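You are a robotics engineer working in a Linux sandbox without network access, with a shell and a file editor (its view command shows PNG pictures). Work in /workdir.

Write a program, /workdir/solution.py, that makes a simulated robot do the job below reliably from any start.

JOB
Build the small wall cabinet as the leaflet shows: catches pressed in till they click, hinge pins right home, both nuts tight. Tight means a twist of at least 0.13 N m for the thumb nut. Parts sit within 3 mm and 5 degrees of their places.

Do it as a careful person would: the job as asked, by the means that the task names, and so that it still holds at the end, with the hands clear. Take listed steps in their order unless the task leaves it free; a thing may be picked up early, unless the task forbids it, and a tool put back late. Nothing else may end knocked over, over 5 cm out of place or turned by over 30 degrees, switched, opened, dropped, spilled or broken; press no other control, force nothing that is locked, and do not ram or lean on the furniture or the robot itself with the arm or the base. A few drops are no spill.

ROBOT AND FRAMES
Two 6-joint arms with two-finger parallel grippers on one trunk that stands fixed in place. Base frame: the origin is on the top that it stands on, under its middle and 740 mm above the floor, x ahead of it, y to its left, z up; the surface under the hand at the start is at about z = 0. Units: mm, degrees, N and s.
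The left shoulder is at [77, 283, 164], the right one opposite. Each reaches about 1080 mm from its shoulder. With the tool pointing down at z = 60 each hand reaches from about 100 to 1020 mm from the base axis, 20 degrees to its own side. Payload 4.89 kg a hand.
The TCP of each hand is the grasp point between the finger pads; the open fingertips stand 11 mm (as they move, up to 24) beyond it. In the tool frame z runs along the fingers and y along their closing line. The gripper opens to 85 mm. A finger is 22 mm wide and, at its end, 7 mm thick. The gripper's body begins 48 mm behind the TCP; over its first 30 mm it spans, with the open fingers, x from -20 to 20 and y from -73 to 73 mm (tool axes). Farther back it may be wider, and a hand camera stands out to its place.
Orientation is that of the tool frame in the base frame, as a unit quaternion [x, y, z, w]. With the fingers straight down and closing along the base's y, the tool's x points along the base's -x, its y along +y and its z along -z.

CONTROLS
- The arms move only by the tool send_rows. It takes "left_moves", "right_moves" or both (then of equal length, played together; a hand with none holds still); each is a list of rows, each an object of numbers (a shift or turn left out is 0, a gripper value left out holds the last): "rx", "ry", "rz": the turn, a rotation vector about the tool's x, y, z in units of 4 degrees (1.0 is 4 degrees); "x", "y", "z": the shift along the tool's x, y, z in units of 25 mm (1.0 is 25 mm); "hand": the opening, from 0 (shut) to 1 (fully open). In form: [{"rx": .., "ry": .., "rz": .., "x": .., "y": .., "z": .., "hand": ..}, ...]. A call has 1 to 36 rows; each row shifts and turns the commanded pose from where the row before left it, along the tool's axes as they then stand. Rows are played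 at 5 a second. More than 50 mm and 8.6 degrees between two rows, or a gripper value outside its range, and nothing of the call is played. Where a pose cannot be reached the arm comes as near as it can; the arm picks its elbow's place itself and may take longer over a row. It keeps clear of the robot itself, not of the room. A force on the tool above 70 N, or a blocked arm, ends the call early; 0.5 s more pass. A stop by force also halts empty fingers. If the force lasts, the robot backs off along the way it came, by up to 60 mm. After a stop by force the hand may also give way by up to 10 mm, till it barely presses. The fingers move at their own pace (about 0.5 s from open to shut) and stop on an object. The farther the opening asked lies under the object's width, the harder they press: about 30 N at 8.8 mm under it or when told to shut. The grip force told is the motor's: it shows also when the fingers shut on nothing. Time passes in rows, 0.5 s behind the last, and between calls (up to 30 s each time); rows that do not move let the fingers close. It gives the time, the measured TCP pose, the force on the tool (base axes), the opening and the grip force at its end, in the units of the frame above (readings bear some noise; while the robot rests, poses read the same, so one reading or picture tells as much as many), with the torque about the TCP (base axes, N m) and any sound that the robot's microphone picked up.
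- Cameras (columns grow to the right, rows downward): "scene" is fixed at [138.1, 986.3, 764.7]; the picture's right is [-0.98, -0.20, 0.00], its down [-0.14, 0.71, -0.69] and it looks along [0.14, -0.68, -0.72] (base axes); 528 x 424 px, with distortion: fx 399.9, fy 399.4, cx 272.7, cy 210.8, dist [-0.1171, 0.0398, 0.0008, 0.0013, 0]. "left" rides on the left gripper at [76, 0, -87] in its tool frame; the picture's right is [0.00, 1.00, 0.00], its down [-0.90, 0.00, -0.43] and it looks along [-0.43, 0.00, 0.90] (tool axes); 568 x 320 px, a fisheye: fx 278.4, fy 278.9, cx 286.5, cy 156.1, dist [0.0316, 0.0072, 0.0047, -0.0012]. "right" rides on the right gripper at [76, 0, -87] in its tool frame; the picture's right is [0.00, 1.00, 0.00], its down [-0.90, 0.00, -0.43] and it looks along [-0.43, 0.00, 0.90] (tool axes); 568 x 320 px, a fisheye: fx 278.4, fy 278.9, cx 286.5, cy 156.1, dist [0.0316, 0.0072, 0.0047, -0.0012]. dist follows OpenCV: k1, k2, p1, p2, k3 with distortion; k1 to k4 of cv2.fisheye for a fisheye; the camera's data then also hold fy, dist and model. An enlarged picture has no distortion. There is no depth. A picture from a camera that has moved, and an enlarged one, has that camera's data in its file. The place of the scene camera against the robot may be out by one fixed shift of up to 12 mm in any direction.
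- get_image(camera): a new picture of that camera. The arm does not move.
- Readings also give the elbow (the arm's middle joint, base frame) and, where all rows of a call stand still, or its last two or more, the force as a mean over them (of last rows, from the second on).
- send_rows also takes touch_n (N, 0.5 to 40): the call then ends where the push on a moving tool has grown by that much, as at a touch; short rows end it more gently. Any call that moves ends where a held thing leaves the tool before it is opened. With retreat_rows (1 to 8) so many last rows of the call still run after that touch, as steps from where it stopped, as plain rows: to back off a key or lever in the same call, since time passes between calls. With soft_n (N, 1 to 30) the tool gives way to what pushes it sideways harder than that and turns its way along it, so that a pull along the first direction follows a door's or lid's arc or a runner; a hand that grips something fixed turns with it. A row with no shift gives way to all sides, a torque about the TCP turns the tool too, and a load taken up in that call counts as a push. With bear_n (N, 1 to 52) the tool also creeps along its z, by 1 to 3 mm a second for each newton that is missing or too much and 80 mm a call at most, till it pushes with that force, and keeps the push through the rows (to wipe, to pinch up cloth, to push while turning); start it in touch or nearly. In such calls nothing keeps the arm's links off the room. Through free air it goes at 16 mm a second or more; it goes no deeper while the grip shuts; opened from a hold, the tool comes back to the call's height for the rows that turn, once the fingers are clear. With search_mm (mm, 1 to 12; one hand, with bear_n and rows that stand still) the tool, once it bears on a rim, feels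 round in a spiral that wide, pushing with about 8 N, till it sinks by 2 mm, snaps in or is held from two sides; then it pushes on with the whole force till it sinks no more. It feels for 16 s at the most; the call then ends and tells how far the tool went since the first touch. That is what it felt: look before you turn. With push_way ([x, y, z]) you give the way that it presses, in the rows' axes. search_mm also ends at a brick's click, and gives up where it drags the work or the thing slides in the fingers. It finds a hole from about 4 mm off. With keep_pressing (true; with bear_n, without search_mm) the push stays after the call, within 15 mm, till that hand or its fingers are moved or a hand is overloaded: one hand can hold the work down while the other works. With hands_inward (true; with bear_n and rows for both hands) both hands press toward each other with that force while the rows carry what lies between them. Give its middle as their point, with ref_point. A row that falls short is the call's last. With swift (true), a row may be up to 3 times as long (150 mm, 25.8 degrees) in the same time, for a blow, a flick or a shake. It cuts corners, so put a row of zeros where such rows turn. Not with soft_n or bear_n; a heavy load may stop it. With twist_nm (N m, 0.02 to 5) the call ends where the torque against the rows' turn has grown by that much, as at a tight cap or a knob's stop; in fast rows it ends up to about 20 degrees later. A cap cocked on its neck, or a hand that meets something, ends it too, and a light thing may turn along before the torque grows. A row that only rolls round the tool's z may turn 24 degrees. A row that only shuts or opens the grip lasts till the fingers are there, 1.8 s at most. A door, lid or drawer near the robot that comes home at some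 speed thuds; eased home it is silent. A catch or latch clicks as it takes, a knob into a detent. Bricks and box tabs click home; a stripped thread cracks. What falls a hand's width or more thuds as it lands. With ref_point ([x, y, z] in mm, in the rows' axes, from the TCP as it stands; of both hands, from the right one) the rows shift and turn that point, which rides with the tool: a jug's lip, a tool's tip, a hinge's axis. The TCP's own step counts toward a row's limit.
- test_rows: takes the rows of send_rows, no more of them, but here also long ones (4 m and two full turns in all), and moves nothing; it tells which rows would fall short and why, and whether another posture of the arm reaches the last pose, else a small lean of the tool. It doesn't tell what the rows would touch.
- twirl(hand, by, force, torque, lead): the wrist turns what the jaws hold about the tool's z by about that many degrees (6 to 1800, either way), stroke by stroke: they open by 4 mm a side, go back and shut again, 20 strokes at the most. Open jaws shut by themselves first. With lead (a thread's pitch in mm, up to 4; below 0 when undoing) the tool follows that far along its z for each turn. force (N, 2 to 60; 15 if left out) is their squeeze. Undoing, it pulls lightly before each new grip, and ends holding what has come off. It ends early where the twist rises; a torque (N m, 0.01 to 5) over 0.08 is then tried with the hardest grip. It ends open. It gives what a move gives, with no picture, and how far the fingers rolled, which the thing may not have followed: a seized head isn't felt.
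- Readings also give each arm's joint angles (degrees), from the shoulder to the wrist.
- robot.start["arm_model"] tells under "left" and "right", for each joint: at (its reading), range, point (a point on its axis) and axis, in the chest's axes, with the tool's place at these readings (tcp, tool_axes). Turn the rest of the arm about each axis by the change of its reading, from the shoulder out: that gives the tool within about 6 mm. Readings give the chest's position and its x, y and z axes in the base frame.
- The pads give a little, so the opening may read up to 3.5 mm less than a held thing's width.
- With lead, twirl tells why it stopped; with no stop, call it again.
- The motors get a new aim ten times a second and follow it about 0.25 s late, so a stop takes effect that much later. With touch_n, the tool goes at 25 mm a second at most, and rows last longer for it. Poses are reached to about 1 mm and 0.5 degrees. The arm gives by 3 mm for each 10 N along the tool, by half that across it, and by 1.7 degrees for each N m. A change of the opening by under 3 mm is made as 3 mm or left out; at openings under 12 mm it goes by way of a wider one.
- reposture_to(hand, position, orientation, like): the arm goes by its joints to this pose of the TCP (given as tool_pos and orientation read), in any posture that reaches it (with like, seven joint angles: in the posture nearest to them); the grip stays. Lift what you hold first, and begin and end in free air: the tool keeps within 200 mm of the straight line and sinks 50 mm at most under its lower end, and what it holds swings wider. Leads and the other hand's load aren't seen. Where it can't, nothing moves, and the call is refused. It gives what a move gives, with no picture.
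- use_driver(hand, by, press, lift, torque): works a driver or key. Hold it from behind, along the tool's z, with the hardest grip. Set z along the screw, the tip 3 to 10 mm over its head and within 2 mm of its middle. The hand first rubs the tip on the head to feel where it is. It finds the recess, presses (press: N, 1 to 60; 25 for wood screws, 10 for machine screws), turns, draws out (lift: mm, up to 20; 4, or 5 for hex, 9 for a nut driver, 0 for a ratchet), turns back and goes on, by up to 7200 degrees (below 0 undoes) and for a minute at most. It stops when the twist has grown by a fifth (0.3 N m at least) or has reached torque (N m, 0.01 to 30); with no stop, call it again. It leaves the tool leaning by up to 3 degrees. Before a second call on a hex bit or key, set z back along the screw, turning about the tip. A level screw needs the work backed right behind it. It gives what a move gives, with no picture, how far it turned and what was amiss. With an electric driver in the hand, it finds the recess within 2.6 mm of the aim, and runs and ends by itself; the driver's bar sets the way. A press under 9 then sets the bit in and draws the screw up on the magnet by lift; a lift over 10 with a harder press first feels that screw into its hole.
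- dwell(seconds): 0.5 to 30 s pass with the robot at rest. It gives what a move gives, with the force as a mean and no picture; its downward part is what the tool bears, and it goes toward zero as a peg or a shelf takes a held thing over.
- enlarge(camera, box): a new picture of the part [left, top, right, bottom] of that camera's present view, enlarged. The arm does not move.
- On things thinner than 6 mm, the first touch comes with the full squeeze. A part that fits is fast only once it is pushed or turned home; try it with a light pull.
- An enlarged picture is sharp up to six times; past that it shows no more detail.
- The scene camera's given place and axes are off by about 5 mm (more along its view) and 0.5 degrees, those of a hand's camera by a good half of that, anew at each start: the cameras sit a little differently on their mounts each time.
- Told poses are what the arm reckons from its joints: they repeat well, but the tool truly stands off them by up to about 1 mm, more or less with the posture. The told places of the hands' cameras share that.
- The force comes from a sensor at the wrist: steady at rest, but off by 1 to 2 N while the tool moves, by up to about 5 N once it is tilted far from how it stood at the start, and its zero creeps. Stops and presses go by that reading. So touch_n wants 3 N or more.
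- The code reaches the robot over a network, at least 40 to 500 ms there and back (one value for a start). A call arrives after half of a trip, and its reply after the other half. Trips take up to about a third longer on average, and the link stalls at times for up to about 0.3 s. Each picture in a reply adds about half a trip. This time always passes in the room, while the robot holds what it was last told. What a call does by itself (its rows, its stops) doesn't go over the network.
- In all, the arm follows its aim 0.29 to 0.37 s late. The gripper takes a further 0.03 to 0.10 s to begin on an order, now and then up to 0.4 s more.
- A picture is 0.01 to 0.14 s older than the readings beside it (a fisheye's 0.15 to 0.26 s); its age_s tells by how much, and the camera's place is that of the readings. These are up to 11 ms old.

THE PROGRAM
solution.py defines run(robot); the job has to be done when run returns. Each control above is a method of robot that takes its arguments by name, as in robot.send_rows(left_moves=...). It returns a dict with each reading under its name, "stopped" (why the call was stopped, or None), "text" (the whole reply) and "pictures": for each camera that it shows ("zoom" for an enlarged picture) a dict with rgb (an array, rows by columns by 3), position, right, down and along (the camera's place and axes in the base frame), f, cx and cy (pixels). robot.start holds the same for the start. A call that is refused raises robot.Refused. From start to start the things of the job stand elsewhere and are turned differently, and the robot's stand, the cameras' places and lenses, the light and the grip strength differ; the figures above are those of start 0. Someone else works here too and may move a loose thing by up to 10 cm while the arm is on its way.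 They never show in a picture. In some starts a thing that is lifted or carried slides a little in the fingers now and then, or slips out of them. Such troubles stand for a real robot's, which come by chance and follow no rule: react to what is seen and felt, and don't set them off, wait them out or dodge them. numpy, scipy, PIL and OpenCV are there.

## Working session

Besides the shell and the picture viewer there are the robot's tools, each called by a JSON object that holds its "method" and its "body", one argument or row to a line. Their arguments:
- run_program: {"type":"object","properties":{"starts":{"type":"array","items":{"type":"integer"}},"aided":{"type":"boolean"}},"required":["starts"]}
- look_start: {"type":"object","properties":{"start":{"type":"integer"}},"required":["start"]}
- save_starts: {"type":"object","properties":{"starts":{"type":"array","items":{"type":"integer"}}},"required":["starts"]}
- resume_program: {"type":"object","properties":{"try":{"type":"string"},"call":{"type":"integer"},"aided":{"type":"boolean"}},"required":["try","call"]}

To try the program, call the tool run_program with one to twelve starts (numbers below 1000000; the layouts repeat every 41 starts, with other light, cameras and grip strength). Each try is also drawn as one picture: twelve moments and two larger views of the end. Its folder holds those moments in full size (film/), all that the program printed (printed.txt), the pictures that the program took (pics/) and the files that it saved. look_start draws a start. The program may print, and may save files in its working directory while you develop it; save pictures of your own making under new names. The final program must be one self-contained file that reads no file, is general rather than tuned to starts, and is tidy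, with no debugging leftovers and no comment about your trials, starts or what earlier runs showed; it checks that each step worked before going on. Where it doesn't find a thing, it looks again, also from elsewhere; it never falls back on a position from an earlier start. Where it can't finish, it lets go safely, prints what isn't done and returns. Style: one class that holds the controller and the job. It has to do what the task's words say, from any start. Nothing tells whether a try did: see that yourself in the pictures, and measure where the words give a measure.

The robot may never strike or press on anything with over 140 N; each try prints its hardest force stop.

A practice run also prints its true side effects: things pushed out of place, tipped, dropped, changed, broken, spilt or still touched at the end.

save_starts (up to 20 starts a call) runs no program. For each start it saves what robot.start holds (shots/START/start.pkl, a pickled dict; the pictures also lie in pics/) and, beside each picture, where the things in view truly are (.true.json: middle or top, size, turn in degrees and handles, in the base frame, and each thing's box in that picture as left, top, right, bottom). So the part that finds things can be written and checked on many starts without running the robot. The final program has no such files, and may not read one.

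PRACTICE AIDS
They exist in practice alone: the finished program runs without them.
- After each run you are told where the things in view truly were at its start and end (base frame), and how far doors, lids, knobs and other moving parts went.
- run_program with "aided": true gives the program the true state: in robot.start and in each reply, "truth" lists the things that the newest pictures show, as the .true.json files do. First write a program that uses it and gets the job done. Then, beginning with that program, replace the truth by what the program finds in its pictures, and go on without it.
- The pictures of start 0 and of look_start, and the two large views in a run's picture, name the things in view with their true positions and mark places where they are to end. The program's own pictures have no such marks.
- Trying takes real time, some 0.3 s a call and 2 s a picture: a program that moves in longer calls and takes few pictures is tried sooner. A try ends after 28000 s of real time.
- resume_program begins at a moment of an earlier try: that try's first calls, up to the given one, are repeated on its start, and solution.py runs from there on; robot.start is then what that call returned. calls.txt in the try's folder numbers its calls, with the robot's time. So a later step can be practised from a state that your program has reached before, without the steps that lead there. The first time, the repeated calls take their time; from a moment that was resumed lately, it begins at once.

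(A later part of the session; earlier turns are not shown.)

{"method": "run_program", "body": {
  "starts": [376,381,389,392,393,394,396,395,397,398,386,371]
}}

```text
start 376: the program ran to its end; ended at 1377 s after 526 calls; force stops 0; side effects: none; picture: runs/037_start376/film.png
truly, at the start (base frame, mm): small cabinet middle [420.0, 146.0, 46.0], turned -79.0 degrees; slotted shelf middle [382.0, -143.0, 42.0], turned -19.0 degrees; slotted shelf middle [371.0, -176.0, 42.0], turned -19.0 degrees; long divider middle [393.0, -109.0, 35.0], turned -19.0 degrees; guard rail middle [360.0, -209.0, 22.0], turned -109.0 degrees; guard rail middle [348.0, -242.0, 22.0], turned -109.0 degrees; guard rail middle [337.0, -276.0, 22.0], turned -109.0 degrees; small cabinet door middle [459.0, 539.0, 51.0], turned 168.0 degrees; hinge pin middle [215.0, 333.0, 24.0], turned 15.0 degrees; spacer middle [165.0, 297.0, 10.0], turned -109.0 degrees; hinge pin middle [215.0, 12.0, 24.0], turned 165.0 degrees; pull bar middle [327.0, -356.0, 4.0], turned -6.0 degrees; magnet catch middle [115.0, 101.0, 7.0], turned -131.0 degrees; magnet catch middle [124.0, 192.0, 7.0], turned 105.0 degrees; thumb nut middle [165.0, 62.0, 9.0], turned -102.0 degrees; leaflet middle [683.0, 153.0, 133.0], turned -91.0 degrees
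truly, at the end (base frame, mm): small cabinet middle [421.0, 146.0, 46.0], turned -79.0 degrees; slotted shelf middle [437.0, 102.0, 42.0], turned 11.0 degrees; slotted shelf middle [420.0, 192.0, 42.0], turned 11.0 degrees; long divider middle [428.0, 147.0, 35.0], turned -79.0 degrees; guard rail middle [443.0, 70.0, 74.0], turned -79.0 degrees; guard rail middle [408.0, 253.0, 74.0], turned -79.0 degrees; small cabinet door middle [421.0, 145.0, 106.0], turned -79.0 degrees; hinge pin middle [288.0, 258.0, 85.0], turned -171.0 degrees; spacer middle [525.0, 117.0, 107.0], turned 115.0 degrees; hinge pin middle [339.0, -7.0, 85.0], turned 111.0 degrees; pull bar middle [516.0, 164.0, 121.0], turned -79.0 degrees; thumb nut middle [525.0, 117.0, 133.0], turned 34.0 degrees; thumb nut middle [507.0, 211.0, 133.0], turned -37.0 degrees; glass lid middle [248.0, -975.0, 7.0], turned -90.0 degrees; red jam jar middle [340.0, -605.0, 40.0], turned -90.0 degrees; red jam jar middle [432.0, -605.0, 40.0], turned -90.0 degrees
The cabinet is built.

start 381: the program ran to its end; ended at 1464 s after 585 calls; force stops 0; side effects: none; picture: runs/037_start381/film.png
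truly, at the start (base frame, mm): small cabinet middle [408.0, 117.0, 46.0], turned -88.0 degrees; slotted shelf middle [345.0, -192.0, 42.0], turned 20.0 degrees; slotted shelf middle [358.0, -225.0, 42.0], turned 20.0 degrees; long divider middle [333.0, -160.0, 35.0], turned 20.0 degrees; guard rail middle [370.0, -258.0, 22.0], turned -70.0 degrees; guard rail middle [382.0, -291.0, 22.0], turned -70.0 degrees; guard rail middle [394.0, -324.0, 22.0], turned -70.0 degrees; small cabinet door middle [447.0, 510.0, 51.0], turned -160.0 degrees; hinge pin middle [231.0, 285.0, 24.0], turned 17.0 degrees; spacer middle [358.0, 303.0, 10.0], turned 82.0 degrees; hinge pin middle [244.0, -36.0, 24.0], turned 167.0 degrees; spacer middle [168.0, 144.0, 10.0], turned 2.0 degrees; pull bar middle [406.0, -356.0, 22.0], turned 20.0 degrees; magnet catch middle [237.0, 143.0, 12.0], turned -88.0 degrees; thumb nut middle [108.0, 239.0, 9.0], turned 78.0 degrees; magnet catch middle [150.0, 202.0, 7.0], turned 47.0 degrees
truly, at the end (base frame, mm): small cabinet middle [409.0, 116.0, 46.0], turned -88.0 degrees; slotted shelf middle [415.0, 162.0, 42.0], turned 2.0 degrees; slotted shelf middle [418.0, 70.0, 42.0], turned 2.0 degrees; long divider middle [416.0, 116.0, 35.0], turned 92.0 degrees; guard rail middle [416.0, 129.0, 74.0], turned -88.0 degrees; guard rail middle [412.0, 224.0, 74.0], turned -88.0 degrees; guard rail middle [418.0, 37.0, 74.0], turned -88.0 degrees; small cabinet door middle [409.0, 117.0, 106.0], turned -88.0 degrees; hinge pin middle [295.0, 248.0, 85.0], turned 174.0 degrees; spacer middle [507.0, 72.0, 107.0], turned 9.0 degrees; hinge pin middle [303.0, -22.0, 85.0], turned 4.0 degrees; pull bar middle [506.0, 119.0, 121.0], turned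 91.0 degrees; thumb nut middle [505.0, 168.0, 133.0], turned 85.0 degrees; thumb nut middle [507.0, 72.0, 133.0], turned 114.0 degrees; red jam jar middle [340.0, -655.0, 40.0], turned -90.0 degrees; red jam jar middle [432.0, -655.0, 40.0], turned -90.0 degrees
divider: the divider slipped out of the fingers; The cabinet is built.

start 389: the program ran to its end; ended at 1607 s after 642 calls; force stops 0; side effects: none; picture: runs/037_start389/film.png
truly, at the start (base frame, mm): small cabinet middle [413.0, 197.0, 46.0], turned -74.0 degrees; slotted shelf middle [444.0, -131.0, 42.0], turned 9.0 degrees; slotted shelf middle [449.0, -165.0, 42.0], turned 9.0 degrees; long divider middle [438.0, -96.0, 35.0], turned 9.0 degrees; guard rail middle [455.0, -200.0, 22.0], turned -81.0 degrees; guard rail middle [460.0, -235.0, 22.0], turned -81.0 degrees; guard rail middle [466.0, -269.0, 22.0], turned -81.0 degrees; small cabinet door middle [321.0, 521.0, 51.0], turned -175.0 degrees; hinge pin middle [215.0, 333.0, 24.0], turned 15.0 degrees; spacer middle [175.0, 268.0, 10.0], turned -157.0 degrees; hinge pin middle [215.0, 11.0, 24.0], turned 165.0 degrees; spacer middle [451.0, -42.0, 10.0], turned 171.0 degrees; pull bar middle [471.0, -304.0, 22.0], turned 9.0 degrees; magnet catch middle [215.0, 190.0, 12.0], turned -90.0 degrees; thumb nut middle [128.0, 233.0, 9.0], turned 90.0 degrees; magnet catch middle [131.0, 30.0, 7.0], turned 42.0 degrees
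truly, at the end (base frame, mm): small cabinet middle [413.0, 198.0, 46.0], turned -73.0 degrees; slotted shelf middle [433.0, 156.0, 42.0], turned 17.0 degrees; slotted shelf middle [407.0, 244.0, 42.0], turned 17.0 degrees; long divider middle [420.0, 200.0, 35.0], turned 107.0 degrees; guard rail middle [442.0, 124.0, 74.0], turned -73.0 degrees; guard rail middle [389.0, 303.0, 74.0], turned -73.0 degrees; guard rail middle [416.0, 212.0, 74.0], turned -73.0 degrees; small cabinet door middle [413.0, 198.0, 106.0], turned -74.0 degrees; hinge pin middle [269.0, 296.0, 85.0], turned -170.0 degrees; spacer middle [519.0, 179.0, 107.0], turned -141.0 degrees; hinge pin middle [346.0, 37.0, 85.0], turned 38.0 degrees; spacer middle [492.0, 271.0, 107.0], turned 37.0 degrees; pull bar middle [506.0, 224.0, 121.0], turned 107.0 degrees; magnet catch middle [537.0, 117.0, 73.0], turned -58.0 degrees; thumb nut middle [493.0, 271.0, 133.0], turned 160.0 degrees; magnet catch middle [483.0, 297.0, 73.0], turned -118.0 degrees
catch 1: the standing catch slipped out of the fingers; spacer 1: the spacer slipped out of the fingers; The cabinet is built.

start 392: the program ran to its end; ended at 1462 s after 546 calls; force stops 0; side effects: none; picture: runs/037_start392/film.png
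truly, at the start (base frame, mm): small cabinet middle [418.0, 68.0, 46.0], turned -104.0 degrees; slotted shelf middle [355.0, -200.0, 42.0], turned 0.0 degrees; slotted shelf middle [355.0, -235.0, 42.0], turned 0.0 degrees; long divider middle [355.0, -165.0, 35.0], turned 0.0 degrees; guard rail middle [355.0, -270.0, 22.0], turned -90.0 degrees; guard rail middle [355.0, -305.0, 22.0], turned -90.0 degrees; guard rail middle [355.0, -340.0, 22.0], turned -90.0 degrees; small cabinet door middle [359.0, 423.0, 51.0], turned -180.0 degrees; hinge pin middle [225.0, 233.0, 24.0], turned 15.0 degrees; spacer middle [114.0, -14.0, 10.0], turned -160.0 degrees; hinge pin middle [222.0, -88.0, 24.0], turned 164.0 degrees; spacer middle [152.0, 278.0, 10.0], turned 178.0 degrees; pull bar middle [432.0, -445.0, 4.0], turned 161.0 degrees; magnet catch middle [95.0, 90.0, 7.0], turned 163.0 degrees; thumb nut middle [224.0, 169.0, 19.0], turned -91.0 degrees; magnet catch middle [78.0, 4.0, 7.0], turned 82.0 degrees
truly, at the end (base frame, mm): small cabinet middle [419.0, 67.0, 46.0], turned -103.0 degrees; slotted shelf middle [436.0, 109.0, 42.0], turned -13.0 degrees; slotted shelf middle [415.0, 21.0, 42.0], turned -13.0 degrees; long divider middle [426.0, 65.0, 35.0], turned 77.0 degrees; guard rail middle [407.0, -12.0, 74.0], turned -103.0 degrees; guard rail middle [429.0, 77.0, 74.0], turned -104.0 degrees; guard rail middle [450.0, 170.0, 74.0], turned -103.0 degrees; small cabinet door middle [419.0, 67.0, 106.0], turned -104.0 degrees; hinge pin middle [343.0, 223.0, 85.0], turned 14.0 degrees; spacer middle [502.0, -3.0, 107.0], turned 37.0 degrees; hinge pin middle [281.0, -39.0, 85.0], turned -5.0 degrees; spacer middle [524.0, 90.0, 107.0], turned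 165.0 degrees; pull bar middle [513.0, 43.0, 121.0], turned -104.0 degrees; magnet catch middle [485.0, -65.0, 73.0], turned -88.0 degrees; thumb nut middle [502.0, -3.0, 133.0], turned -49.0 degrees; magnet catch middle [529.0, 117.0, 73.0], turned -178.0 degrees
The cabinet is built.

start 393: the program ran to its end; ended at 1429 s after 591 calls; force stops 0; side effects: none; picture: runs/037_start393/film.png
truly, at the start (base frame, mm): small cabinet middle [448.0, -150.0, 46.0], turned -93.0 degrees; slotted shelf middle [411.0, -387.0, 42.0], turned -8.0 degrees; slotted shelf middle [406.0, -421.0, 42.0], turned -8.0 degrees; long divider middle [416.0, -352.0, 35.0], turned -8.0 degrees; guard rail middle [401.0, -456.0, 22.0], turned -98.0 degrees; guard rail middle [396.0, -491.0, 22.0], turned -98.0 degrees; guard rail middle [391.0, -526.0, 22.0], turned -98.0 degrees; small cabinet door middle [288.0, 240.0, 51.0], turned -166.0 degrees; hinge pin middle [215.0, 33.0, 24.0], turned 15.0 degrees; spacer middle [144.0, -243.0, 10.0], turned 3.0 degrees; hinge pin middle [215.0, -288.0, 24.0], turned 165.0 degrees; spacer middle [126.0, -59.0, 10.0], turned -36.0 degrees; pull bar middle [362.0, -632.0, 4.0], turned -176.0 degrees; magnet catch middle [132.0, -185.0, 7.0], turned -44.0 degrees; thumb nut middle [356.0, 62.0, 9.0], turned 16.0 degrees; magnet catch middle [266.0, -229.0, 7.0], turned -96.0 degrees
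truly, at the end (base frame, mm): small cabinet middle [449.0, -150.0, 46.0], turned -93.0 degrees; slotted shelf middle [458.0, -104.0, 42.0], turned -3.0 degrees; slotted shelf middle [453.0, -197.0, 42.0], turned -3.0 degrees; long divider middle [456.0, -151.0, 35.0], turned 87.0 degrees; guard rail middle [451.0, -230.0, 74.0], turned -93.0 degrees; guard rail middle [461.0, -43.0, 74.0], turned -93.0 degrees; guard rail middle [456.0, -138.0, 74.0], turned -93.0 degrees; small cabinet door middle [449.0, -150.0, 106.0], turned -93.0 degrees; hinge pin middle [345.0, -10.0, 85.0], turned 171.0 degrees; spacer middle [543.0, -202.0, 107.0], turned 75.0 degrees; hinge pin middle [332.0, -280.0, 85.0], turned 156.0 degrees; spacer middle [548.0, -106.0, 107.0], turned 35.0 degrees; pull bar middle [545.0, -154.0, 121.0], turned -93.0 degrees; magnet catch middle [547.0, -80.0, 73.0], turned 162.0 degrees; thumb nut middle [548.0, -107.0, 133.0], turned -18.0 degrees; magnet catch middle [538.0, -268.0, 73.0], turned 179.0 degrees
The cabinet is built.

start 394: the program ran to its end; ended at 1472 s after 593 calls; force stops 0; side effects: none; picture: runs/037_start394/film.png
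truly, at the start (base frame, mm): small cabinet middle [408.0, 98.0, 46.0], turned -90.0 degrees; slotted shelf middle [294.0, -163.0, 42.0], turned 0.0 degrees; slotted shelf middle [294.0, -198.0, 42.0], turned 0.0 degrees; long divider middle [294.0, -128.0, 35.0], turned 0.0 degrees; guard rail middle [294.0, -233.0, 22.0], turned -90.0 degrees; guard rail middle [294.0, -268.0, 22.0], turned -90.0 degrees; guard rail middle [294.0, -303.0, 22.0], turned -90.0 degrees; small cabinet door middle [333.0, 494.0, 51.0], turned -177.0 degrees; hinge pin middle [227.0, 307.0, 24.0], turned 14.0 degrees; spacer middle [447.0, 328.0, 10.0], turned 28.0 degrees; hinge pin middle [219.0, -14.0, 24.0], turned 163.0 degrees; spacer middle [306.0, -79.0, 10.0], turned -129.0 degrees; pull bar middle [214.0, -394.0, 4.0], turned 160.0 degrees; magnet catch middle [112.0, 151.0, 7.0], turned 7.0 degrees; thumb nut middle [103.0, 202.0, 9.0], turned -5.0 degrees; magnet catch middle [222.0, 129.0, 12.0], turned -91.0 degrees
truly, at the end (base frame, mm): small cabinet middle [424.0, 99.0, 46.0], turned -88.0 degrees; slotted shelf middle [429.0, 145.0, 42.0], turned 2.0 degrees; slotted shelf middle [432.0, 53.0, 42.0], turned 2.0 degrees; long divider middle [431.0, 99.0, 35.0], turned 92.0 degrees; guard rail middle [430.0, 112.0, 74.0], turned 92.0 degrees; guard rail middle [427.0, 206.0, 74.0], turned -88.0 degrees; guard rail middle [432.0, 20.0, 74.0], turned -88.0 degrees; small cabinet door middle [424.0, 98.0, 106.0], turned -89.0 degrees; hinge pin middle [310.0, 231.0, 85.0], turned -179.0 degrees; spacer middle [519.0, 149.0, 107.0], turned 27.0 degrees; hinge pin middle [317.0, -40.0, 85.0], turned 71.0 degrees; spacer middle [522.0, 53.0, 107.0], turned -34.0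 degrees; pull bar middle [520.0, 100.0, 121.0], turned -89.0 degrees; magnet catch middle [516.0, 176.0, 73.0], turned 105.0 degrees; thumb nut middle [522.0, 53.0, 133.0], turned 54.0 degrees; magnet catch middle [522.0, -12.0, 73.0], turned -90.0 degrees
rail 2: the rail slipped out of the fingers; The cabinet is built.

start 396: the program ran to its end; ended at 1537 s after 545 calls; force stops 0; side effects: none; picture: runs/037_start396/film.png
truly, at the start (base frame, mm): small cabinet middle [429.0, 194.0, 46.0], turned -83.0 degrees; slotted shelf middle [365.0, -105.0, 42.0], turned 0.0 degrees; slotted shelf middle [365.0, -140.0, 42.0], turned 0.0 degrees; long divider middle [365.0, -70.0, 35.0], turned 0.0 degrees; guard rail middle [365.0, -175.0, 22.0], turned -90.0 degrees; guard rail middle [365.0, -210.0, 22.0], turned -90.0 degrees; guard rail middle [365.0, -245.0, 22.0], turned -90.0 degrees; small cabinet door middle [333.0, 519.0, 51.0], turned -176.0 degrees; hinge pin middle [215.0, 333.0, 24.0], turned 15.0 degrees; spacer middle [304.0, -14.0, 10.0], turned -63.0 degrees; hinge pin middle [215.0, 11.0, 24.0], turned 165.0 degrees; spacer middle [268.0, 26.0, 10.0], turned 166.0 degrees; pull bar middle [304.0, -326.0, 4.0], turned -3.0 degrees; magnet catch middle [159.0, 156.0, 7.0], turned 125.0 degrees; thumb nut middle [172.0, 261.0, 9.0], turned 57.0 degrees; magnet catch middle [270.0, 170.0, 7.0], turned -115.0 degrees
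truly, at the end (base frame, mm): small cabinet middle [432.0, 192.0, 46.0], turned -83.0 degrees; slotted shelf middle [432.0, 239.0, 42.0], turned 7.0 degrees; slotted shelf middle [444.0, 148.0, 42.0], turned 7.0 degrees; long divider middle [438.0, 193.0, 35.0], turned 97.0 degrees; guard rail middle [424.0, 300.0, 74.0], turned -83.0 degrees; guard rail middle [437.0, 206.0, 74.0], turned -83.0 degrees; guard rail middle [448.0, 114.0, 74.0], turned -83.0 degrees; small cabinet door middle [432.0, 193.0, 106.0], turned -83.0 degrees; hinge pin middle [305.0, 312.0, 85.0], turned -179.0 degrees; hinge pin middle [339.0, 44.0, 85.0], turned 17.0 degrees; spacer middle [533.0, 157.0, 107.0], turned 167.0 degrees; pull bar middle [527.0, 205.0, 121.0], turned -83.0 degrees; thumb nut middle [534.0, 157.0, 133.0], turned 133.0 degrees; magnet catch middle [516.0, 279.0, 73.0], turned -158.0 degrees; thumb nut middle [522.0, 252.0, 133.0], turned -166.0 degrees; glass lid middle [248.0, -975.0, 7.0], turned -90.0 degrees
The cabinet is built.

start 395: the program ran to its end; ended at 2781 s after 1247 calls; force stops 0; side effects: none; picture: runs/037_start395/film.png
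truly, at the start (base frame, mm): small cabinet middle [390.0, 77.0, 46.0], turned -98.0 degrees; slotted shelf middle [415.0, -168.0, 42.0], turned -5.0 degrees; slotted shelf middle [412.0, -203.0, 42.0], turned -5.0 degrees; long divider middle [418.0, -133.0, 35.0], turned -5.0 degrees; guard rail middle [408.0, -238.0, 22.0], turned -95.0 degrees; guard rail middle [405.0, -273.0, 22.0], turned -95.0 degrees; guard rail middle [402.0, -308.0, 22.0], turned -95.0 degrees; small cabinet door middle [403.0, 449.0, 51.0], turned -161.0 degrees; hinge pin middle [215.0, 233.0, 24.0], turned 15.0 degrees; spacer middle [156.0, 324.0, 10.0], turned 73.0 degrees; hinge pin middle [215.0, -89.0, 24.0], turned 165.0 degrees; spacer middle [198.0, -153.0, 10.0], turned -23.0 degrees; pull bar middle [399.0, -342.0, 22.0], turned -5.0 degrees; magnet catch middle [124.0, 39.0, 7.0], turned -34.0 degrees; thumb nut middle [111.0, 90.0, 9.0], turned -59.0 degrees; magnet catch middle [215.0, 54.0, 12.0], turned -90.0 degrees
truly, at the end (base frame, mm): small cabinet middle [395.0, 82.0, 46.0], turned -98.0 degrees; slotted shelf middle [408.0, 127.0, 42.0], turned -8.0 degrees; slotted shelf middle [396.0, 36.0, 42.0], turned -8.0 degrees; long divider middle [440.0, -135.0, 35.0], turned -5.0 degrees; guard rail middle [408.0, -238.0, 22.0], turned -95.0 degrees; guard rail middle [405.0, -273.0, 22.0], turned -95.0 degrees; guard rail middle [402.0, -308.0, 22.0], turned -95.0 degrees; small cabinet door middle [403.0, 449.0, 51.0], turned -161.0 degrees; hinge pin middle [215.0, 233.0, 24.0], turned 10.0 degrees; spacer middle [156.0, 324.0, 10.0], turned 73.0 degrees; hinge pin middle [215.0, -89.0, 24.0], turned 170.0 degrees; pull bar middle [399.0, -342.0, 22.0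], turned -5.0 degrees; magnet catch middle [499.0, 144.0, 73.0], turned -97.0 degrees; thumb nut middle [111.0, 90.0, 9.0], turned -59.0 degrees; magnet catch middle [474.0, -42.0, 73.0], turned -98.0 degrees; red jam jar middle [340.0, -705.0, 40.0], turned -90.0 degrees
divider: the divider did not go in*16; Not done: divider, rail 1, rail 2, rail 3, door, hinge pin 1, hinge pi

start 397: the program ran to its end; ended at 1745 s after 598 calls; force stops 0; side effects: none; picture: runs/037_start397/film.png
truly, at the start (base frame, mm): small cabinet middle [417.0, 191.0, 46.0], turned -94.0 degrees; slotted shelf middle [419.0, -143.0, 42.0], turned 5.0 degrees; slotted shelf middle [422.0, -178.0, 42.0], turned 5.0 degrees; long divider middle [416.0, -108.0, 35.0], turned 5.0 degrees; guard rail middle [424.0, -214.0, 22.0], turned -85.0 degrees; guard rail middle [427.0, -248.0, 22.0], turned -85.0 degrees; guard rail middle [430.0, -283.0, 22.0], turned -85.0 degrees; small cabinet door middle [396.0, 560.0, 51.0], turned 157.0 degrees; hinge pin middle [238.0, 320.0, 24.0], turned 18.0 degrees; spacer middle [167.0, 252.0, 10.0], turned 107.0 degrees; hinge pin middle [252.0, -1.0, 24.0], turned 167.0 degrees; spacer middle [255.0, -68.0, 10.0], turned 37.0 degrees; pull bar middle [433.0, -318.0, 22.0], turned 5.0 degrees; magnet catch middle [172.0, 189.0, 7.0], turned -86.0 degrees; thumb nut middle [157.0, 385.0, 9.0], turned 117.0 degrees; magnet catch middle [128.0, 198.0, 7.0], turned 15.0 degrees
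truly, at the end (base frame, mm): small cabinet middle [419.0, 190.0, 46.0], turned -95.0 degrees; slotted shelf middle [430.0, 236.0, 42.0], turned -5.0 degrees; slotted shelf middle [422.0, 144.0, 42.0], turned -4.0 degrees; long divider middle [426.0, 190.0, 35.0], turned 85.0 degrees; guard rail middle [435.0, 297.0, 74.0], turned -95.0 degrees; guard rail middle [426.0, 203.0, 74.0], turned -95.0 degrees; guard rail middle [419.0, 112.0, 74.0], turned -94.0 degrees; small cabinet door middle [419.0, 189.0, 106.0], turned -95.0 degrees; hinge pin middle [298.0, 64.0, 85.0], turned -173.0 degrees; spacer middle [511.0, 134.0, 107.0], turned 88.0 degrees; hinge pin middle [320.0, 333.0, 85.0], turned -11.0 degrees; spacer middle [519.0, 229.0, 107.0], turned 151.0 degrees; pull bar middle [515.0, 181.0, 121.0], turned 85.0 degrees; magnet catch middle [519.0, 258.0, 73.0], turned 161.0 degrees; thumb nut middle [512.0, 133.0, 133.0], turned 110.0 degrees; magnet catch middle [505.0, 70.0, 73.0], turned 148.0 degrees
nut 2: the nut was not where it had been seen; The cabinet is built.

start 398: the program ran to its end; ended at 1072 s after 438 calls; force stops 0; side effects: none; picture: runs/037_start398/film.png
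truly, at the start (base frame, mm): small cabinet middle [355.0, 0.0, 46.0], turned 1.0 degrees; slotted shelf middle [326.0, -200.0, 42.0], turned 3.0 degrees; slotted shelf middle [328.0, -235.0, 42.0], turned 3.0 degrees; long divider middle [324.0, -165.0, 35.0], turned 3.0 degrees; guard rail middle [330.0, -270.0, 22.0], turned -87.0 degrees; guard rail middle [331.0, -305.0, 22.0], turned -87.0 degrees; guard rail middle [333.0, -340.0, 22.0], turned -87.0 degrees; small cabinet door middle [446.0, 449.0, 51.0], turned 169.0 degrees; hinge pin middle [165.0, 233.0, 24.0], turned 15.0 degrees; hinge pin middle [165.0, -88.0, 24.0], turned 165.0 degrees; spacer middle [195.0, -213.0, 10.0], turned 100.0 degrees; pull bar middle [335.0, -375.0, 22.0], turned 3.0 degrees; magnet catch middle [107.0, 136.0, 7.0], turned -27.0 degrees; thumb nut middle [374.0, 209.0, 9.0], turned 70.0 degrees; magnet catch middle [81.0, -9.0, 7.0], turned 136.0 degrees; thumb nut middle [113.0, -157.0, 9.0], turned -62.0 degrees
truly, at the end (base frame, mm): small cabinet middle [344.0, -1.0, 46.0], turned 2.0 degrees; slotted shelf middle [389.0, 7.0, 42.0], turned -88.0 degrees; slotted shelf middle [297.0, 5.0, 42.0], turned -88.0 degrees; long divider middle [344.0, 6.0, 35.0], turned 2.0 degrees; guard rail middle [423.0, 8.0, 74.0], turned 2.0 degrees; guard rail middle [331.0, 5.0, 74.0], turned 2.0 degrees; guard rail middle [236.0, 3.0, 74.0], turned 2.0 degrees; small cabinet door middle [435.0, 444.0, 51.0], turned 175.0 degrees; hinge pin middle [165.0, 233.0, 24.0], turned 15.0 degrees; hinge pin middle [165.0, -88.0, 24.0], turned 165.0 degrees; spacer middle [195.0, -213.0, 10.0], turned 100.0 degrees; pull bar middle [335.0, -375.0, 22.0], turned 3.0 degrees; magnet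 catch middle [454.0, 98.0, 73.0], turned -101.0 degrees; thumb nut middle [374.0, 209.0, 9.0], turned 70.0 degrees; magnet catch middle [266.0, 92.0, 73.0], turned -135.0 degrees; thumb nut middle [113.0, -157.0, 9.0], turned -62.0 degrees
divider: the divider did not go in; door: the door could not be measured in the hand*16; Not done: door, hinge pin 1, hinge pin 2, spacer 1, spacer 2, pull bar

start 386: the program ran to its end; ended at 1820 s after 712 calls; force stops 0; side effects: none; picture: runs/037_start386/film.png
truly, at the start (base frame, mm): small cabinet middle [437.0, 191.0, 46.0], turned -91.0 degrees; slotted shelf middle [407.0, -57.0, 42.0], turned -6.0 degrees; slotted shelf middle [404.0, -92.0, 42.0], turned -6.0 degrees; long divider middle [411.0, -23.0, 35.0], turned -6.0 degrees; guard rail middle [400.0, -127.0, 22.0], turned -96.0 degrees; guard rail middle [396.0, -162.0, 22.0], turned -96.0 degrees; guard rail middle [392.0, -197.0, 22.0], turned -96.0 degrees; small cabinet door middle [388.0, 534.0, 51.0], turned 173.0 degrees; hinge pin middle [215.0, 333.0, 24.0], turned 15.0 degrees; spacer middle [137.0, 143.0, 10.0], turned -150.0 degrees; hinge pin middle [215.0, 11.0, 24.0], turned 165.0 degrees; spacer middle [219.0, -134.0, 10.0], turned 80.0 degrees; pull bar middle [438.0, -267.0, 4.0], turned -4.0 degrees; magnet catch middle [148.0, 374.0, 7.0], turned -147.0 degrees; thumb nut middle [133.0, 192.0, 9.0], turned -165.0 degrees; magnet catch middle [215.0, 154.0, 12.0], turned -90.0 degrees
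truly, at the end (base frame, mm): small cabinet middle [441.0, 190.0, 46.0], turned -91.0 degrees; slotted shelf middle [448.0, 237.0, 42.0], turned -1.0 degrees; slotted shelf middle [447.0, 145.0, 42.0], turned -1.0 degrees; long divider middle [447.0, 191.0, 35.0], turned -91.0 degrees; guard rail middle [447.0, 112.0, 74.0], turned -91.0 degrees; guard rail middle [448.0, 203.0, 74.0], turned -91.0 degrees; guard rail middle [449.0, 298.0, 74.0], turned -91.0 degrees; small cabinet door middle [441.0, 191.0, 106.0], turned -91.0 degrees; hinge pin middle [329.0, 56.0, 85.0], turned -166.0 degrees; spacer middle [537.0, 142.0, 107.0], turned -47.0 degrees; hinge pin middle [332.0, 326.0, 85.0], turned -7.0 degrees; spacer middle [538.0, 237.0, 107.0], turned -158.0 degrees; pull bar middle [538.0, 189.0, 121.0], turned 89.0 degrees; magnet catch middle [536.0, 264.0, 73.0], turned 164.0 degrees; thumb nut middle [537.0, 141.0, 133.0], turned 148.0 degrees; magnet catch middle [534.0, 76.0, 73.0], turned -106.0 degrees
catch 2: the lying catch has to be taken in another way; shelf 1: the shelf slipped out of the fingers; divider: the divider did not go in; spacer 2: the spacer was not where it had been seen; pull bar: the bar slipped out of the fingers; The cabinet is built.

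start 371: the program ran to its end; ended at 3257 s after 1516 calls; force stops 0; side effects: none; picture: runs/037_start371/film.png
truly, at the start (base frame, mm): small cabinet middle [411.0, 345.0, 46.0], turned -90.0 degrees; slotted shelf middle [417.0, 78.0, 42.0], turned 9.0 degrees; slotted shelf middle [422.0, 43.0, 42.0], turned 9.0 degrees; long divider middle [412.0, 113.0, 35.0], turned 9.0 degrees; guard rail middle [428.0, 8.0, 22.0], turned -81.0 degrees; guard rail middle [433.0, -26.0, 22.0], turned -81.0 degrees; guard rail middle [438.0, -61.0, 22.0], turned -81.0 degrees; small cabinet door middle [307.0, 731.0, 51.0], turned -174.0 degrees; hinge pin middle [215.0, 533.0, 24.0], turned 15.0 degrees; spacer middle [362.0, 535.0, 10.0], turned 68.0 degrees; hinge pin middle [215.0, 211.0, 24.0], turned 165.0 degrees; spacer middle [324.0, 565.0, 10.0], turned -141.0 degrees; pull bar middle [187.0, 29.0, 4.0], turned 94.0 degrees; magnet catch middle [215.0, 390.0, 12.0], turned -90.0 degrees; thumb nut middle [156.0, 490.0, 9.0], turned 170.0 degrees; magnet catch middle [263.0, 408.0, 7.0], turned -102.0 degrees
truly, at the end (base frame, mm): small cabinet middle [413.0, 346.0, 46.0], turned -90.0 degrees; slotted shelf middle [420.0, 392.0, 42.0], turned 0.0 degrees; slotted shelf middle [420.0, 300.0, 42.0], turned 0.0 degrees; long divider middle [420.0, 346.0, 35.0], turned 90.0 degrees; small cabinet door middle [413.0, 346.0, 106.0], turned -90.0 degrees; hinge pin middle [303.0, 481.0, 85.0], turned 2.0 degrees; spacer middle [510.0, 394.0, 107.0], turned -7.0 degrees; hinge pin middle [303.0, 212.0, 85.0], turned 7.0 degrees; spacer middle [510.0, 298.0, 107.0], turned 173.0 degrees; pull bar middle [509.0, 345.0, 121.0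], turned -90.0 degrees; magnet catch middle [508.0, 233.0, 73.0], turned 135.0 degrees; thumb nut middle [65.0, 481.0, 9.0], turned -151.0 degrees; magnet catch middle [508.0, 421.0, 73.0], turned -166.0 degrees; thumb nut middle [510.0, 394.0, 133.0], turned 149.0 degrees; glass lid middle [248.0, -775.0, 7.0], turned -90.0 degrees; door rest middle [308.0, 725.0, 15.0], turned 6.0 degrees
nut 2: the nut was not where it had been seen*11; nut 2: no nut was found*4; nut 2: no hand can bring the lying nut; Not done: nut 2
```

```bash
cd /workdir; cat lg.sh; W=220 ./lg.sh 037_start395 "== shelf 1" "== rail 1" | grep -v " test " | head -150
```

```text
#!/bin/bash
# lg.sh run from to : condensed log
sed -n "/$2/,/${3:-NEVER}/p" runs/$1/log.txt | sed -E 's/np\.float64\(([^)]*)\)/\1/g; s/array\(//g; s/ +/ /g; s/stopped in row [0-9]+ \((left|right) hand\): //; s/send_ //; s/, /,/g' | sed -E "s#(/ )?hardest press of base,trunk or arm so far: [0-9]+ N( / stops so far: [0-9]+)?##; s#(/ )?stops so far: [0-9]+##" | grep -v "^ *#[0-9]* [0-9]*s .*w [0-9.]* | *$" | grep -v " stock " | cut -c1-${W:-210}
== shelf 1 at call 140,306 s,cpu 123
#145 pick shelf left 887 lean 0 at [-0. 0. 38.]
#146 shelf examine [(0.6,1.0,[ 415.3,-167.8,42. ]),175.0,0.0)]
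#151 grip 6.0 [-0.3 -0.1 -0.4] [0.63 0.37 0.36]
#156 cabinet 0.84 0.96 [397.18 75.34 0.04] -98.1
#161 rim -0.3 [ -0.2 0.04 -76.15]
 #162 355s l touch_n=5 [403.8,120.8,79.7] F [-0.3,0.5,0.5] T [-0.06,-0.01,0.04] w 6.0 | touch; 
#162 short -0.15 [-0.79 -0.06 0.15]
#162 true 0.79
#163 true -0.17
== shelf 2 at call 166,361 s,cpu 125
#168 pick shelf left 888 lean 0 at [-0. 0. 38.]
#169 shelf examine [(0.5,0.97,[ 412.4,-202.9,42. ]),174.9,0.0)]
#174 grip 6.0 [-0.2 0. -0.1] [0.61 0.21 0.41]
#179 cabinet 0.85 0.98 [397.22 75.4 0.02] -98.07
#183 rim 0.2 [ -0.36 0.19 -76.52]
 #184 394s l touch_n=5 [390.7,29.9,79.7] F [-0.6,0.2,0.3] T [-0.01,-0.04,0.04] w 6.0 | touch; 
#184 short -0.08 [-0.54 0.03 0.08]
#184 true 0.54
#185 true 0.11
== divider at call 188,400 s,cpu 127
#193 cabinet 0.86 0.99 [397.17 76.19 -0.52] -98.07
#194 slots right [(-0.52,1.0),(-0.6,1.0)]
#204 true -0.52
#205 true -0.61
#206 true -0.48
#207 true -0.58
#208 true -0.59
#209 true -0.71
#210 true -0.56
#211 true -0.8
#212 true -0.78
#223 true -0.6
#224 true 0.27
#225 true 0.27
#226 true 0.04
#233 cabinet 0.87 1.0 [396.97 76.08 -0.43] -98.07
#234 slots right [(-0.52,1.0),(0.19,1.0)]
#245 true -0.52
#246 true 0.1
#253 cabinet 0.88 1.0 [397.06 76.38 -0.74] -98.07
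#254 slots right [(0.38,1.0),(0.19,1.0)]
#256 pick divider right 888 lean 0 at [-0. 0. 31.]
#257 divider examine [(11.5,0.88,[ 404.9,-132.1,35. ]),175.0,0.0)]
#262 grip 6.0 [0.8 0.5 0.5] [ 0.16 -0.12 0.63]
#267 cabinet 0.82 0.97 [397.34 76.47 -0.49] -98.09
#274 rim 2.0 [ -0.2 0.23 -77.54]
 #276 585s r touch_n=5 [397.6,76.3,108.9] F [-0.3,-0.9,2.7] T [0.0,0.01,-0.01] w 6.0 | touch; 
#276 short 43.84 [ -0.11 -0.28 -43.84]
 #279 594s r touch_n=5 [398.0,76.5,108.8] F [0.4,0.0,0.8] T [-0.03,0.09,-0.02] w 6.0 | touch; 
#279 short 43.74 [ -0.36 -0.65 -43.74]
 #282 603s r touch_n=5 [397.4,76.1,108.6] F [0.3,-0.1,1.6] T [-0.06,0.05,0.01] w 6.0 | touch; 
#282 short 43.54 [ 0.12 -0.11 -43.54]
 #285 613s r touch_n=5 [397.8,76.2,108.3] F [0.8,-0.2,0.6] T [0.01,0.09,0.0] w 6.0 | touch; 
#285 short 43.24 [ -0.04 -0.49 -43.24]
 #288 622s r touch_n=5 [397.4,76.2,108.1] F [0.3,-0.7,1.0] T [0.07,0.02,0.0] w 6.0 | touch; 
#288 short 43.04 [ 0.02 -0.1 -43.04]
 #295 637s r touch_n=3.5 [405.3,-131.6,71.2] F [0.0,-0.5,-0.2] T [0.06,0.01,-0.01] w 6.0 | touch; 
 #296 638s r touch_n=5 [406.0,-131.8,70.3] F [0.2,-0.5,-0.5] T [0.07,0.05,-0.01] w 6.0 | touch; 
#297 down 0.4
#299 SETBACK divider the divider did not go in
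#302 cabinet 0.84 0.9 [398.39 77.03 -0.35] -98.03
#303 slots right [(-0.39,1.0),(-0.47,1.0)]
#312 true -0.47
#313 true 0.26
#314 true 0.16
#321 cabinet 0.84 0.92 [398.37 77.53 -0.69] -98.03
#322 slots right [(-0.43,1.0),(0.01,1.0)]
#331 true -0.43
#332 true -0.5
#333 true 0.23
#334 true -0.17
#341 cabinet 0.85 0.91 [398.46 77.77 -0.48] -98.01
#342 slots right [(-0.07,1.0),(0.06,1.0)]
#346 pick divider left 887 lean 0 at [-0. 0. 31.]
#347 divider examine [(4.2,0.86,[ 402.8,-131.5,35. ]),-4.9,0.0)]
#352 grip 6.0 [-0.4 0.3 0.6] [-0.22 -0.29 0.04]
#357 cabinet 0.81 0.97 [398. 76.9 -0.08] -98.01
#361 rim 1.9 [ -0.39 0.37 -77.95]
 #363 784s l touch_n=5 [397.9,76.6,111.6] F [-0.2,0.2,0.2] T [-0.02,-0.05,0.03] w 6.0 | touch; 
#363 short 45.55 [ -0.18 -0.06 -45.55]
 #366 794s l touch_n=5 [398.7,76.8,111.3] F [0.0,-0.2,0.5] T [0.05,-0.02,0.03] w 6.0 | touch; 
#366 short 45.25 [ 0.13 0.71 -45.25]
 #369 803s l touch_n=5 [398.4,76.7,111.5] F [-0.4,0.4,0.4] T [-0.03,-0.1,0.01] w 6.0 | touch; 
#369 short 45.45 [ -0.01 0.43 -45.45]
 #372 812s l touch_n=5 [398.8,76.3,111.3] F [-0.3,0.5,0.7] T [-0.01,-0.01,0.04] w 6.0 | touch; 
#372 short 45.25 [ -0.35 0.88 -45.25]
 #375 821s l touch_n=5 [398.7,76.6,111.0] F [-0.1,0.4,0.4] T [-0.01,-0.02,0.01] w 6.0 | touch; 
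#375 short 44.95 [ -0.07 0.74 -44.95]
 #382 836s l touch_n=3.5 [403.2,-131.9,74.5] F [-0.4,-0.2,-0.9] T [0.01,-0.01,0.04] w 6.0 | touch; 
 #383 838s l touch_n=5 [403.4,-131.5,72.5] F [-0.3,-0.1,-0.7] T [0.01,-0.01,0.01] w 6.0 | touch; 
#384 down 1.1
#386 SETBACK divider the divider did not go in
#391 cabinet 0.83 0.9 [398.71 77.86 -0.48] -98.01
#392 slots right [(-0.05,1.0),(-0.37,1.0)]
#397 pick divider left 853 lean 0 at [-0. 0. 31.]
#398 divider examine [(3.6,0.86,[ 400.8,-131.2,35. ]),-5.1,0.0)]
#405 grip 6.0 [ 0.1 -0.3 0. ] [-0.07 -0.15 0.35]
#410 cabinet 0.81 0.96 [398.22 77.86 0.03] -98.0
#415 rim 1.5 [ 0.18 -0.4 -77.05]
 #417 915s l touch_n=5 [398.9,77.8,109.1] F [-0.1,0.0,0.6] T [-0.11,0.02,0.04] w 6.0 | touch; 
#417 short 43.25 [ 0.04 -0.68 -43.25]
 #420 925s l touch_n=5 [399.4,78.3,108.9] F [0.4,-0.5,0.6] T [-0.02,0.14,0.05] w 6.0 | touch; 
#420 short 43.05 [ -0.53 -1.11 -43.05]
 #423 934s l touch_n=5 [398.8,77.6,108.8] F [0.1,-0.1,0.6] T [-0.07,0.01,0.03] w 6.0 | touch; 
#423 short 42.95 [ 0.25 -0.61 -42.95]
 #426 943s l touch_n=5 [399.4,77.1,108.6] F [-0.3,0.0,0.7] T [-0.07,0.0,0.03] w 6.0 | touch; 
#426 short 42.75 [ 0.66 -1.27 -42.75]
 #429 953s l touch_n=5 [398.7,77.4,108.4] F [0.1,0.0,0.8] T [-0.08,0.01,0.05] w 6.0 | touch; 
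#429 short 42.55 [ 0.46 -0.54 -42.55]
 #436 968s l touch_n=3.5 [400.3,-130.8,71.8] F [0.1,-0.2,-0.6] T [0.0,0.07,0.04] w 6.0 | touch; 
 #437 969s l touch_n=5 [401.6,-131.0,69.8] F [0.0,0.4,-1.0] T [-0.07,0.03,0.01] w 6.0 | touch; 
#438 down 0.9
#440 SETBACK divider the divider did not go in
#445 cabinet 0.83 0.93 [399.16 78.22 -0.5 ] -97.97
#446 slots right [(-0.04,1.0),(-0.03,1.0)]
#448 pick divider right 852 lean 0 at [-0. 0. 31.]
#449 divider examine [(0.2,0.84,[ 401.9,-131.5,35. ]),-5.0,0.0)]
#454 grip 6.0 [ 0.5 -0.3 0.2] [-0.28 -0.17 -0.06]
#459 cabinet 0.81 0.98 [398.21 76.81 -0.32] -97.97
#463 rim 1.1 [ -0.36 0.03 -77.48]
 #464 1023s r touch_n=5 [398.3,77.2,109.3] F [1.1,0.9,1.0] T [-0.1,0.08,-0.01] w 6.0 | touch; 
#464 short 43.38 [ 0.49 0.03 -43.38]
 #467 1032s r touch_n=5 [398.8,77.3,109.1] F [0.4,-0.1,0.3] T [0.05,0.04,-0.03] w 6.0 | touch; 
#467 short 43.18 [ 0.66 0.52 -43.19]
 #470 1042s r touch_n=5 [398.5,77.0,109.1] F [-0.3,-0.7,0.3] T [0.18,-0.04,-0.03] w 6.0 | touch; 
#470 short 43.18 [ 0.32 0.26 -43.18]
 #473 1051s r touch_n=5 [398.7,77.5,109.0] F [0.4,-0.4,0.2] T [0.11,0.02,-0.03] w 6.0 | touch; 
#473 short 43.08 [ 0.85 0.39 -43.09]
 #476 1060s r touch_n=5 [399.2,77.7,108.8] F [-0.3,-1.0,0.5] T [0.19,-0.04,-0.02] w 6.0 | touch; 
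#476 short 42.88 [ 1.11 0.86 -42.89]
 #485 1079s r touch_n=3.5 [402.5,-131.5,73.8] F [0.4,-0.8,-1.2] T [0.11,0.07,-0.02] w 6.0 | touch; 
 #486 1080s r touch_n=5 [402.9,-131.1,70.7] F [0.6,-0.2,-0.7] T [0.01,0.1,-0.04] w 6.0 | touch; 
#487 down 1.0
#489 SETBACK divider the divider did not go in
#492 cabinet 0.83 0.9 [399.11 78.08 -0.39] -97.99
#493 slots right [(-0.45,1.0),(-0.39,1.0)]
#503 true -0.45
#504 true 0.38
#505 true 0.37
#506 true 0.38
#507 true 0.27
#508 true 0.54
#509 true 0.53
#510 true 0.52
#511 true 0.41
#517 cabinet 0.84 0.9 [399.33 78.3 -0.59] -98.01
#518 slots right [(0.19,1.0),(-0.27,1.0)]
#520 pick divider right 786 lean 0 at [-0. 0. 31.]
#521 divider examine [(2.4,0.82,[ 404.9,-132.3,35. ]),-4.9,0.0)]
```

```bash
cd /workdir && W=220 ./lg.sh 037_start398 "== shelf 2" "== end" | grep -v " test " | head -130
```

```text
== shelf 2 at call 212,486 s,cpu 113
#214 pick shelf left 888 lean 0 at [-0. 0. 38.]
#215 shelf examine [(1.9,0.96,[ 327.6,-200.3,42.1]),2.9,0.0)]
#224 grip 6.1 [-0.3 1.2 0.5] [-0.49 -0.34 -0.16]
#229 cabinet 0.82 0.79 [340.79 5.67 -0.8 ] 1.54
#233 rim 0.5 [ 0.63 0.23 -76.96]
 #234 532s l touch_n=5 [387.1,6.1,80.3] F [-0.1,0.2,0.8] T [-0.07,-0.06,0.03] w 6.1 | touch; 
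#234 short 0.76 [-0.33 0.31 -0.76]
#234 true 0.33
#235 true 0.03
== divider at call 238,539 s,cpu 115
#241 cabinet 0.82 0.89 [342.94 6.53 -0.2 ] 1.52
#242 slots left [(0.02,1.0),(0.22,1.0)]
#244 pick divider left 888 lean 0 at [-0. 0. 31.]
#245 divider examine [(1.5,0.95,[ 324.7,-165.7,35. ]),2.9,0.0)]
#254 grip 6.1 [-0.3 0.6 0.9] [0.21 0.28 0.39]
#259 cabinet 0.8 0.9 [342.82 6.58 -0.43] 1.49
#263 rim 0.2 [ 0.49 -0.17 -76.94]
 #264 586s l touch_n=5 [341.9,6.4,122.0] F [0.7,0.3,1.5] T [-0.11,0.02,0.0] w 6.1 | touch; 
#264 short 56.65 [ 1.06 -0.16 -56.64]
 #267 596s l touch_n=5 [342.6,6.2,121.4] F [0.3,0.2,0.6] T [-0.12,-0.12,-0.02] w 6.1 | touch; 
#267 short 56.05 [ 0.37 -0.37 -56.04]
 #270 605s l touch_n=5 [342.3,6.0,120.9] F [-0.1,-0.3,0.3] T [-0.06,-0.2,0.0] w 6.1 | touch; 
#270 short 55.55 [ 0.67 -0.57 -55.54]
 #273 615s l touch_n=5 [342.4,5.8,120.8] F [0.2,-0.2,0.1] T [-0.03,-0.17,-0.02] w 6.1 | touch; 
#273 short 55.45 [ 0.57 -0.77 -55.44]
 #276 625s l touch_n=5 [342.5,6.1,119.4] F [0.9,-0.1,0.5] T [-0.09,-0.14,0.0] w 6.1 | touch; 
#276 short 54.05 [ 0.46 -0.47 -54.04]
 #286 645s l touch_n=3.5 [324.5,-165.4,73.2] F [0.3,0.6,-0.6] T [-0.1,0.01,0.02] w 6.1 | touch; 
 #287 647s l touch_n=5 [324.8,-165.4,71.6] F [0.1,0.0,-0.8] T [-0.03,-0.02,-0.01] w 6.1 | touch; 
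#288 down 1.6
#290 SETBACK divider the divider did not go in
#296 cabinet 0.84 0.99 [344.56 6.64 -0.99] 1.75
#297 slots right [(-0.28,1.0),(-0.2,1.0)]
#299 pick divider right 888 lean 0 at [-0. 0. 31.]
#300 divider examine [(2.1,0.95,[ 327.3,-165.6,35. ]),2.9,0.0)]
#305 grip 6.1 [1.2 0.6 0.9] [ 0.05 0.05 -0.25]
#310 cabinet 0.81 0.94 [344.5 6.85 -1.02] 1.75
#316 rim 0.4 [ -0.01 0.24 -76.99]
 #317 712s r touch_n=5 [344.7,7.0,66.2] F [1.6,0.8,0.4] T [-0.11,0.22,0.03] w 6.1 | touch; 
#317 short 0.79 [-0.26 0.14 -0.79]
== rail 1 at call 320,716 s,cpu 121
#322 pick rail right 885 lean 0 at [30. 0. 21.]
#323 rail examine [(1.6,0.72,[ 334.8,-339.9,22. ]),3.2,0.0)]
#332 grip 7.6 [0.7 1.1 0.6] [-0.41 0.09 0.17]
#337 cabinet 0.74 0.96 [343.43 7.34 -1.39] 1.82
 #341 759s r touch_n=5 [234.5,34.8,97.8] F [0.8,0.9,0.0] T [-0.12,0.13,0.03] w 7.6 | touch; 
#341 short 4.16
#342 pressed -0.14
== rail 2 at call 345,764 s,cpu 124
#347 pick rail right 885 lean 0 at [30. 0. 21.]
#348 rail examine [(3.2,0.6,[ 333.,-305.,22.]),3.1,0.0)]
#353 grip 7.6 [0.9 1. 0.5] [-0.09 -0.34 0.09]
#358 cabinet 0.81 0.97 [343.42 7.16 -1.2 ] 1.81
 #362 798s r touch_n=5 [329.2,37.3,97.7] F [1.0,2.1,-0.1] T [-0.04,0.17,0.02] w 7.6 | touch; 
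#362 short 3.79
#363 pressed 1.09
== rail 3 at call 366,804 s,cpu 126
#368 pick rail right 885 lean 0 at [30. 0. 21.]
#369 rail examine [(1.4,0.74,[ 331.3,-270.2,22. ]),3.1,0.0)]
#374 grip 7.6 [0.8 1. 0.9] [-0.11 0.1 -0.23]
#379 cabinet 0.76 0.97 [343.47 6.88 -0.96] 1.79
 #386 843s r touch_n=5 [421.4,39.2,98.8] F [1.0,1.2,1.4] T [-0.03,0.14,0.04] w 7.6 | touch; 
#386 short 4.33
#387 pressed 0.93
== door at call 390,849 s,cpu 128
#394 pick door left 882 lean 0 at [-48. 90. 38.]
#395 door examine [(1.8,0.91,[447.8,441.8,29.7]),168.9,0.0)]
#400 grip 5.7 [0. 1.6 0.7] [-0.08 0.16 0.11]
#403 held door 0.7 [ 0.15 -0.05 -4.65] [-0.25 -0.39 1.9 ]
#408 cabinet 0.72 0.94 [341.17 5.18 -1.22] 1.43
#411 held door 0.53 [0.13 0.06 0.04] [ 0.28 -0.38 3.5 ]
#411 SETBACK door the door could not be measured in the hand
#412 held door 0.52 [ 0.11 0.09 -0.03] [ 0.22 -0.37 3.5 ]
#412 SETBACK door the door could not be measured in the hand
#413 held door 0.54 [0.14 0.05 0.06] [ 0.27 -0.37 3.56]
#413 SETBACK door the door could not be measured in the hand
#414 held door 0.51 [0.13 0.08 0. ] [ 0.24 -0.37 3.55]
#414 SETBACK door the door could not be measured in the hand
#415 held door 0.52 [0.14 0.05 0.08] [ 0.27 -0.34 3.6 ]
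#415 SETBACK door the door could not be measured in the hand
#416 held door 0.52 [0.14 0.06 0.06] [ 0.26 -0.37 3.61]
#416 SETBACK door the door could not be measured in the hand
#417 held door 0.53 [0.14 0.08 0.02] [ 0.25 -0.37 3.61]
#417 SETBACK door the door could not be measured in the hand
#418 held door 0.53 [0.14 0.06 0.05] [ 0.26 -0.38 3.65]
#418 SETBACK door the door could not be measured in the hand
#419 held door 0.53 [0.14 0.08 0.03] [ 0.25 -0.39 3.65]
#419 SETBACK door the door could not be measured in the hand
#420 held door 0.52 [0.14 0.09 0.01] [ 0.24 -0.38 3.66]
#420 SETBACK door the door could not be measured in the hand
#421 held door 0.53 [0.14 0.07 0.04] [ 0.25 -0.38 3.69]
#421 SETBACK door the door could not be measured in the hand
#422 held door 0.54 [0.15 0.06 0.06] [ 0.26 -0.37 3.72]
#422 SETBACK door the door could not be measured in the hand
#423 held door 0.52 [0.14 0.08 0. ] [ 0.23 -0.36 3.72]
#423 SETBACK door the door could not be measured in the hand
#424 held door 0.52 [ 0.12 0.1 -0.06] [ 0.2 -0.32 3.73]
#424 SETBACK door the door could not be measured in the hand
#425 held door 0.53 [0.14 0.09 0.02] [ 0.24 -0.35 3.77]
#425 SETBACK door the door could not be measured in the hand
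#426 held door 0.54 [0.14 0.09 0.01] [ 0.23 -0.35 3.78]
#426 SETBACK door the door could not be measured in the hand
== clearing the left hand at call 427,1044 s,cpu 266
#433 down -1.65
== clearing the right hand at call 438,1072 s,cpu 268
== end 1072 s,cpu 268
```

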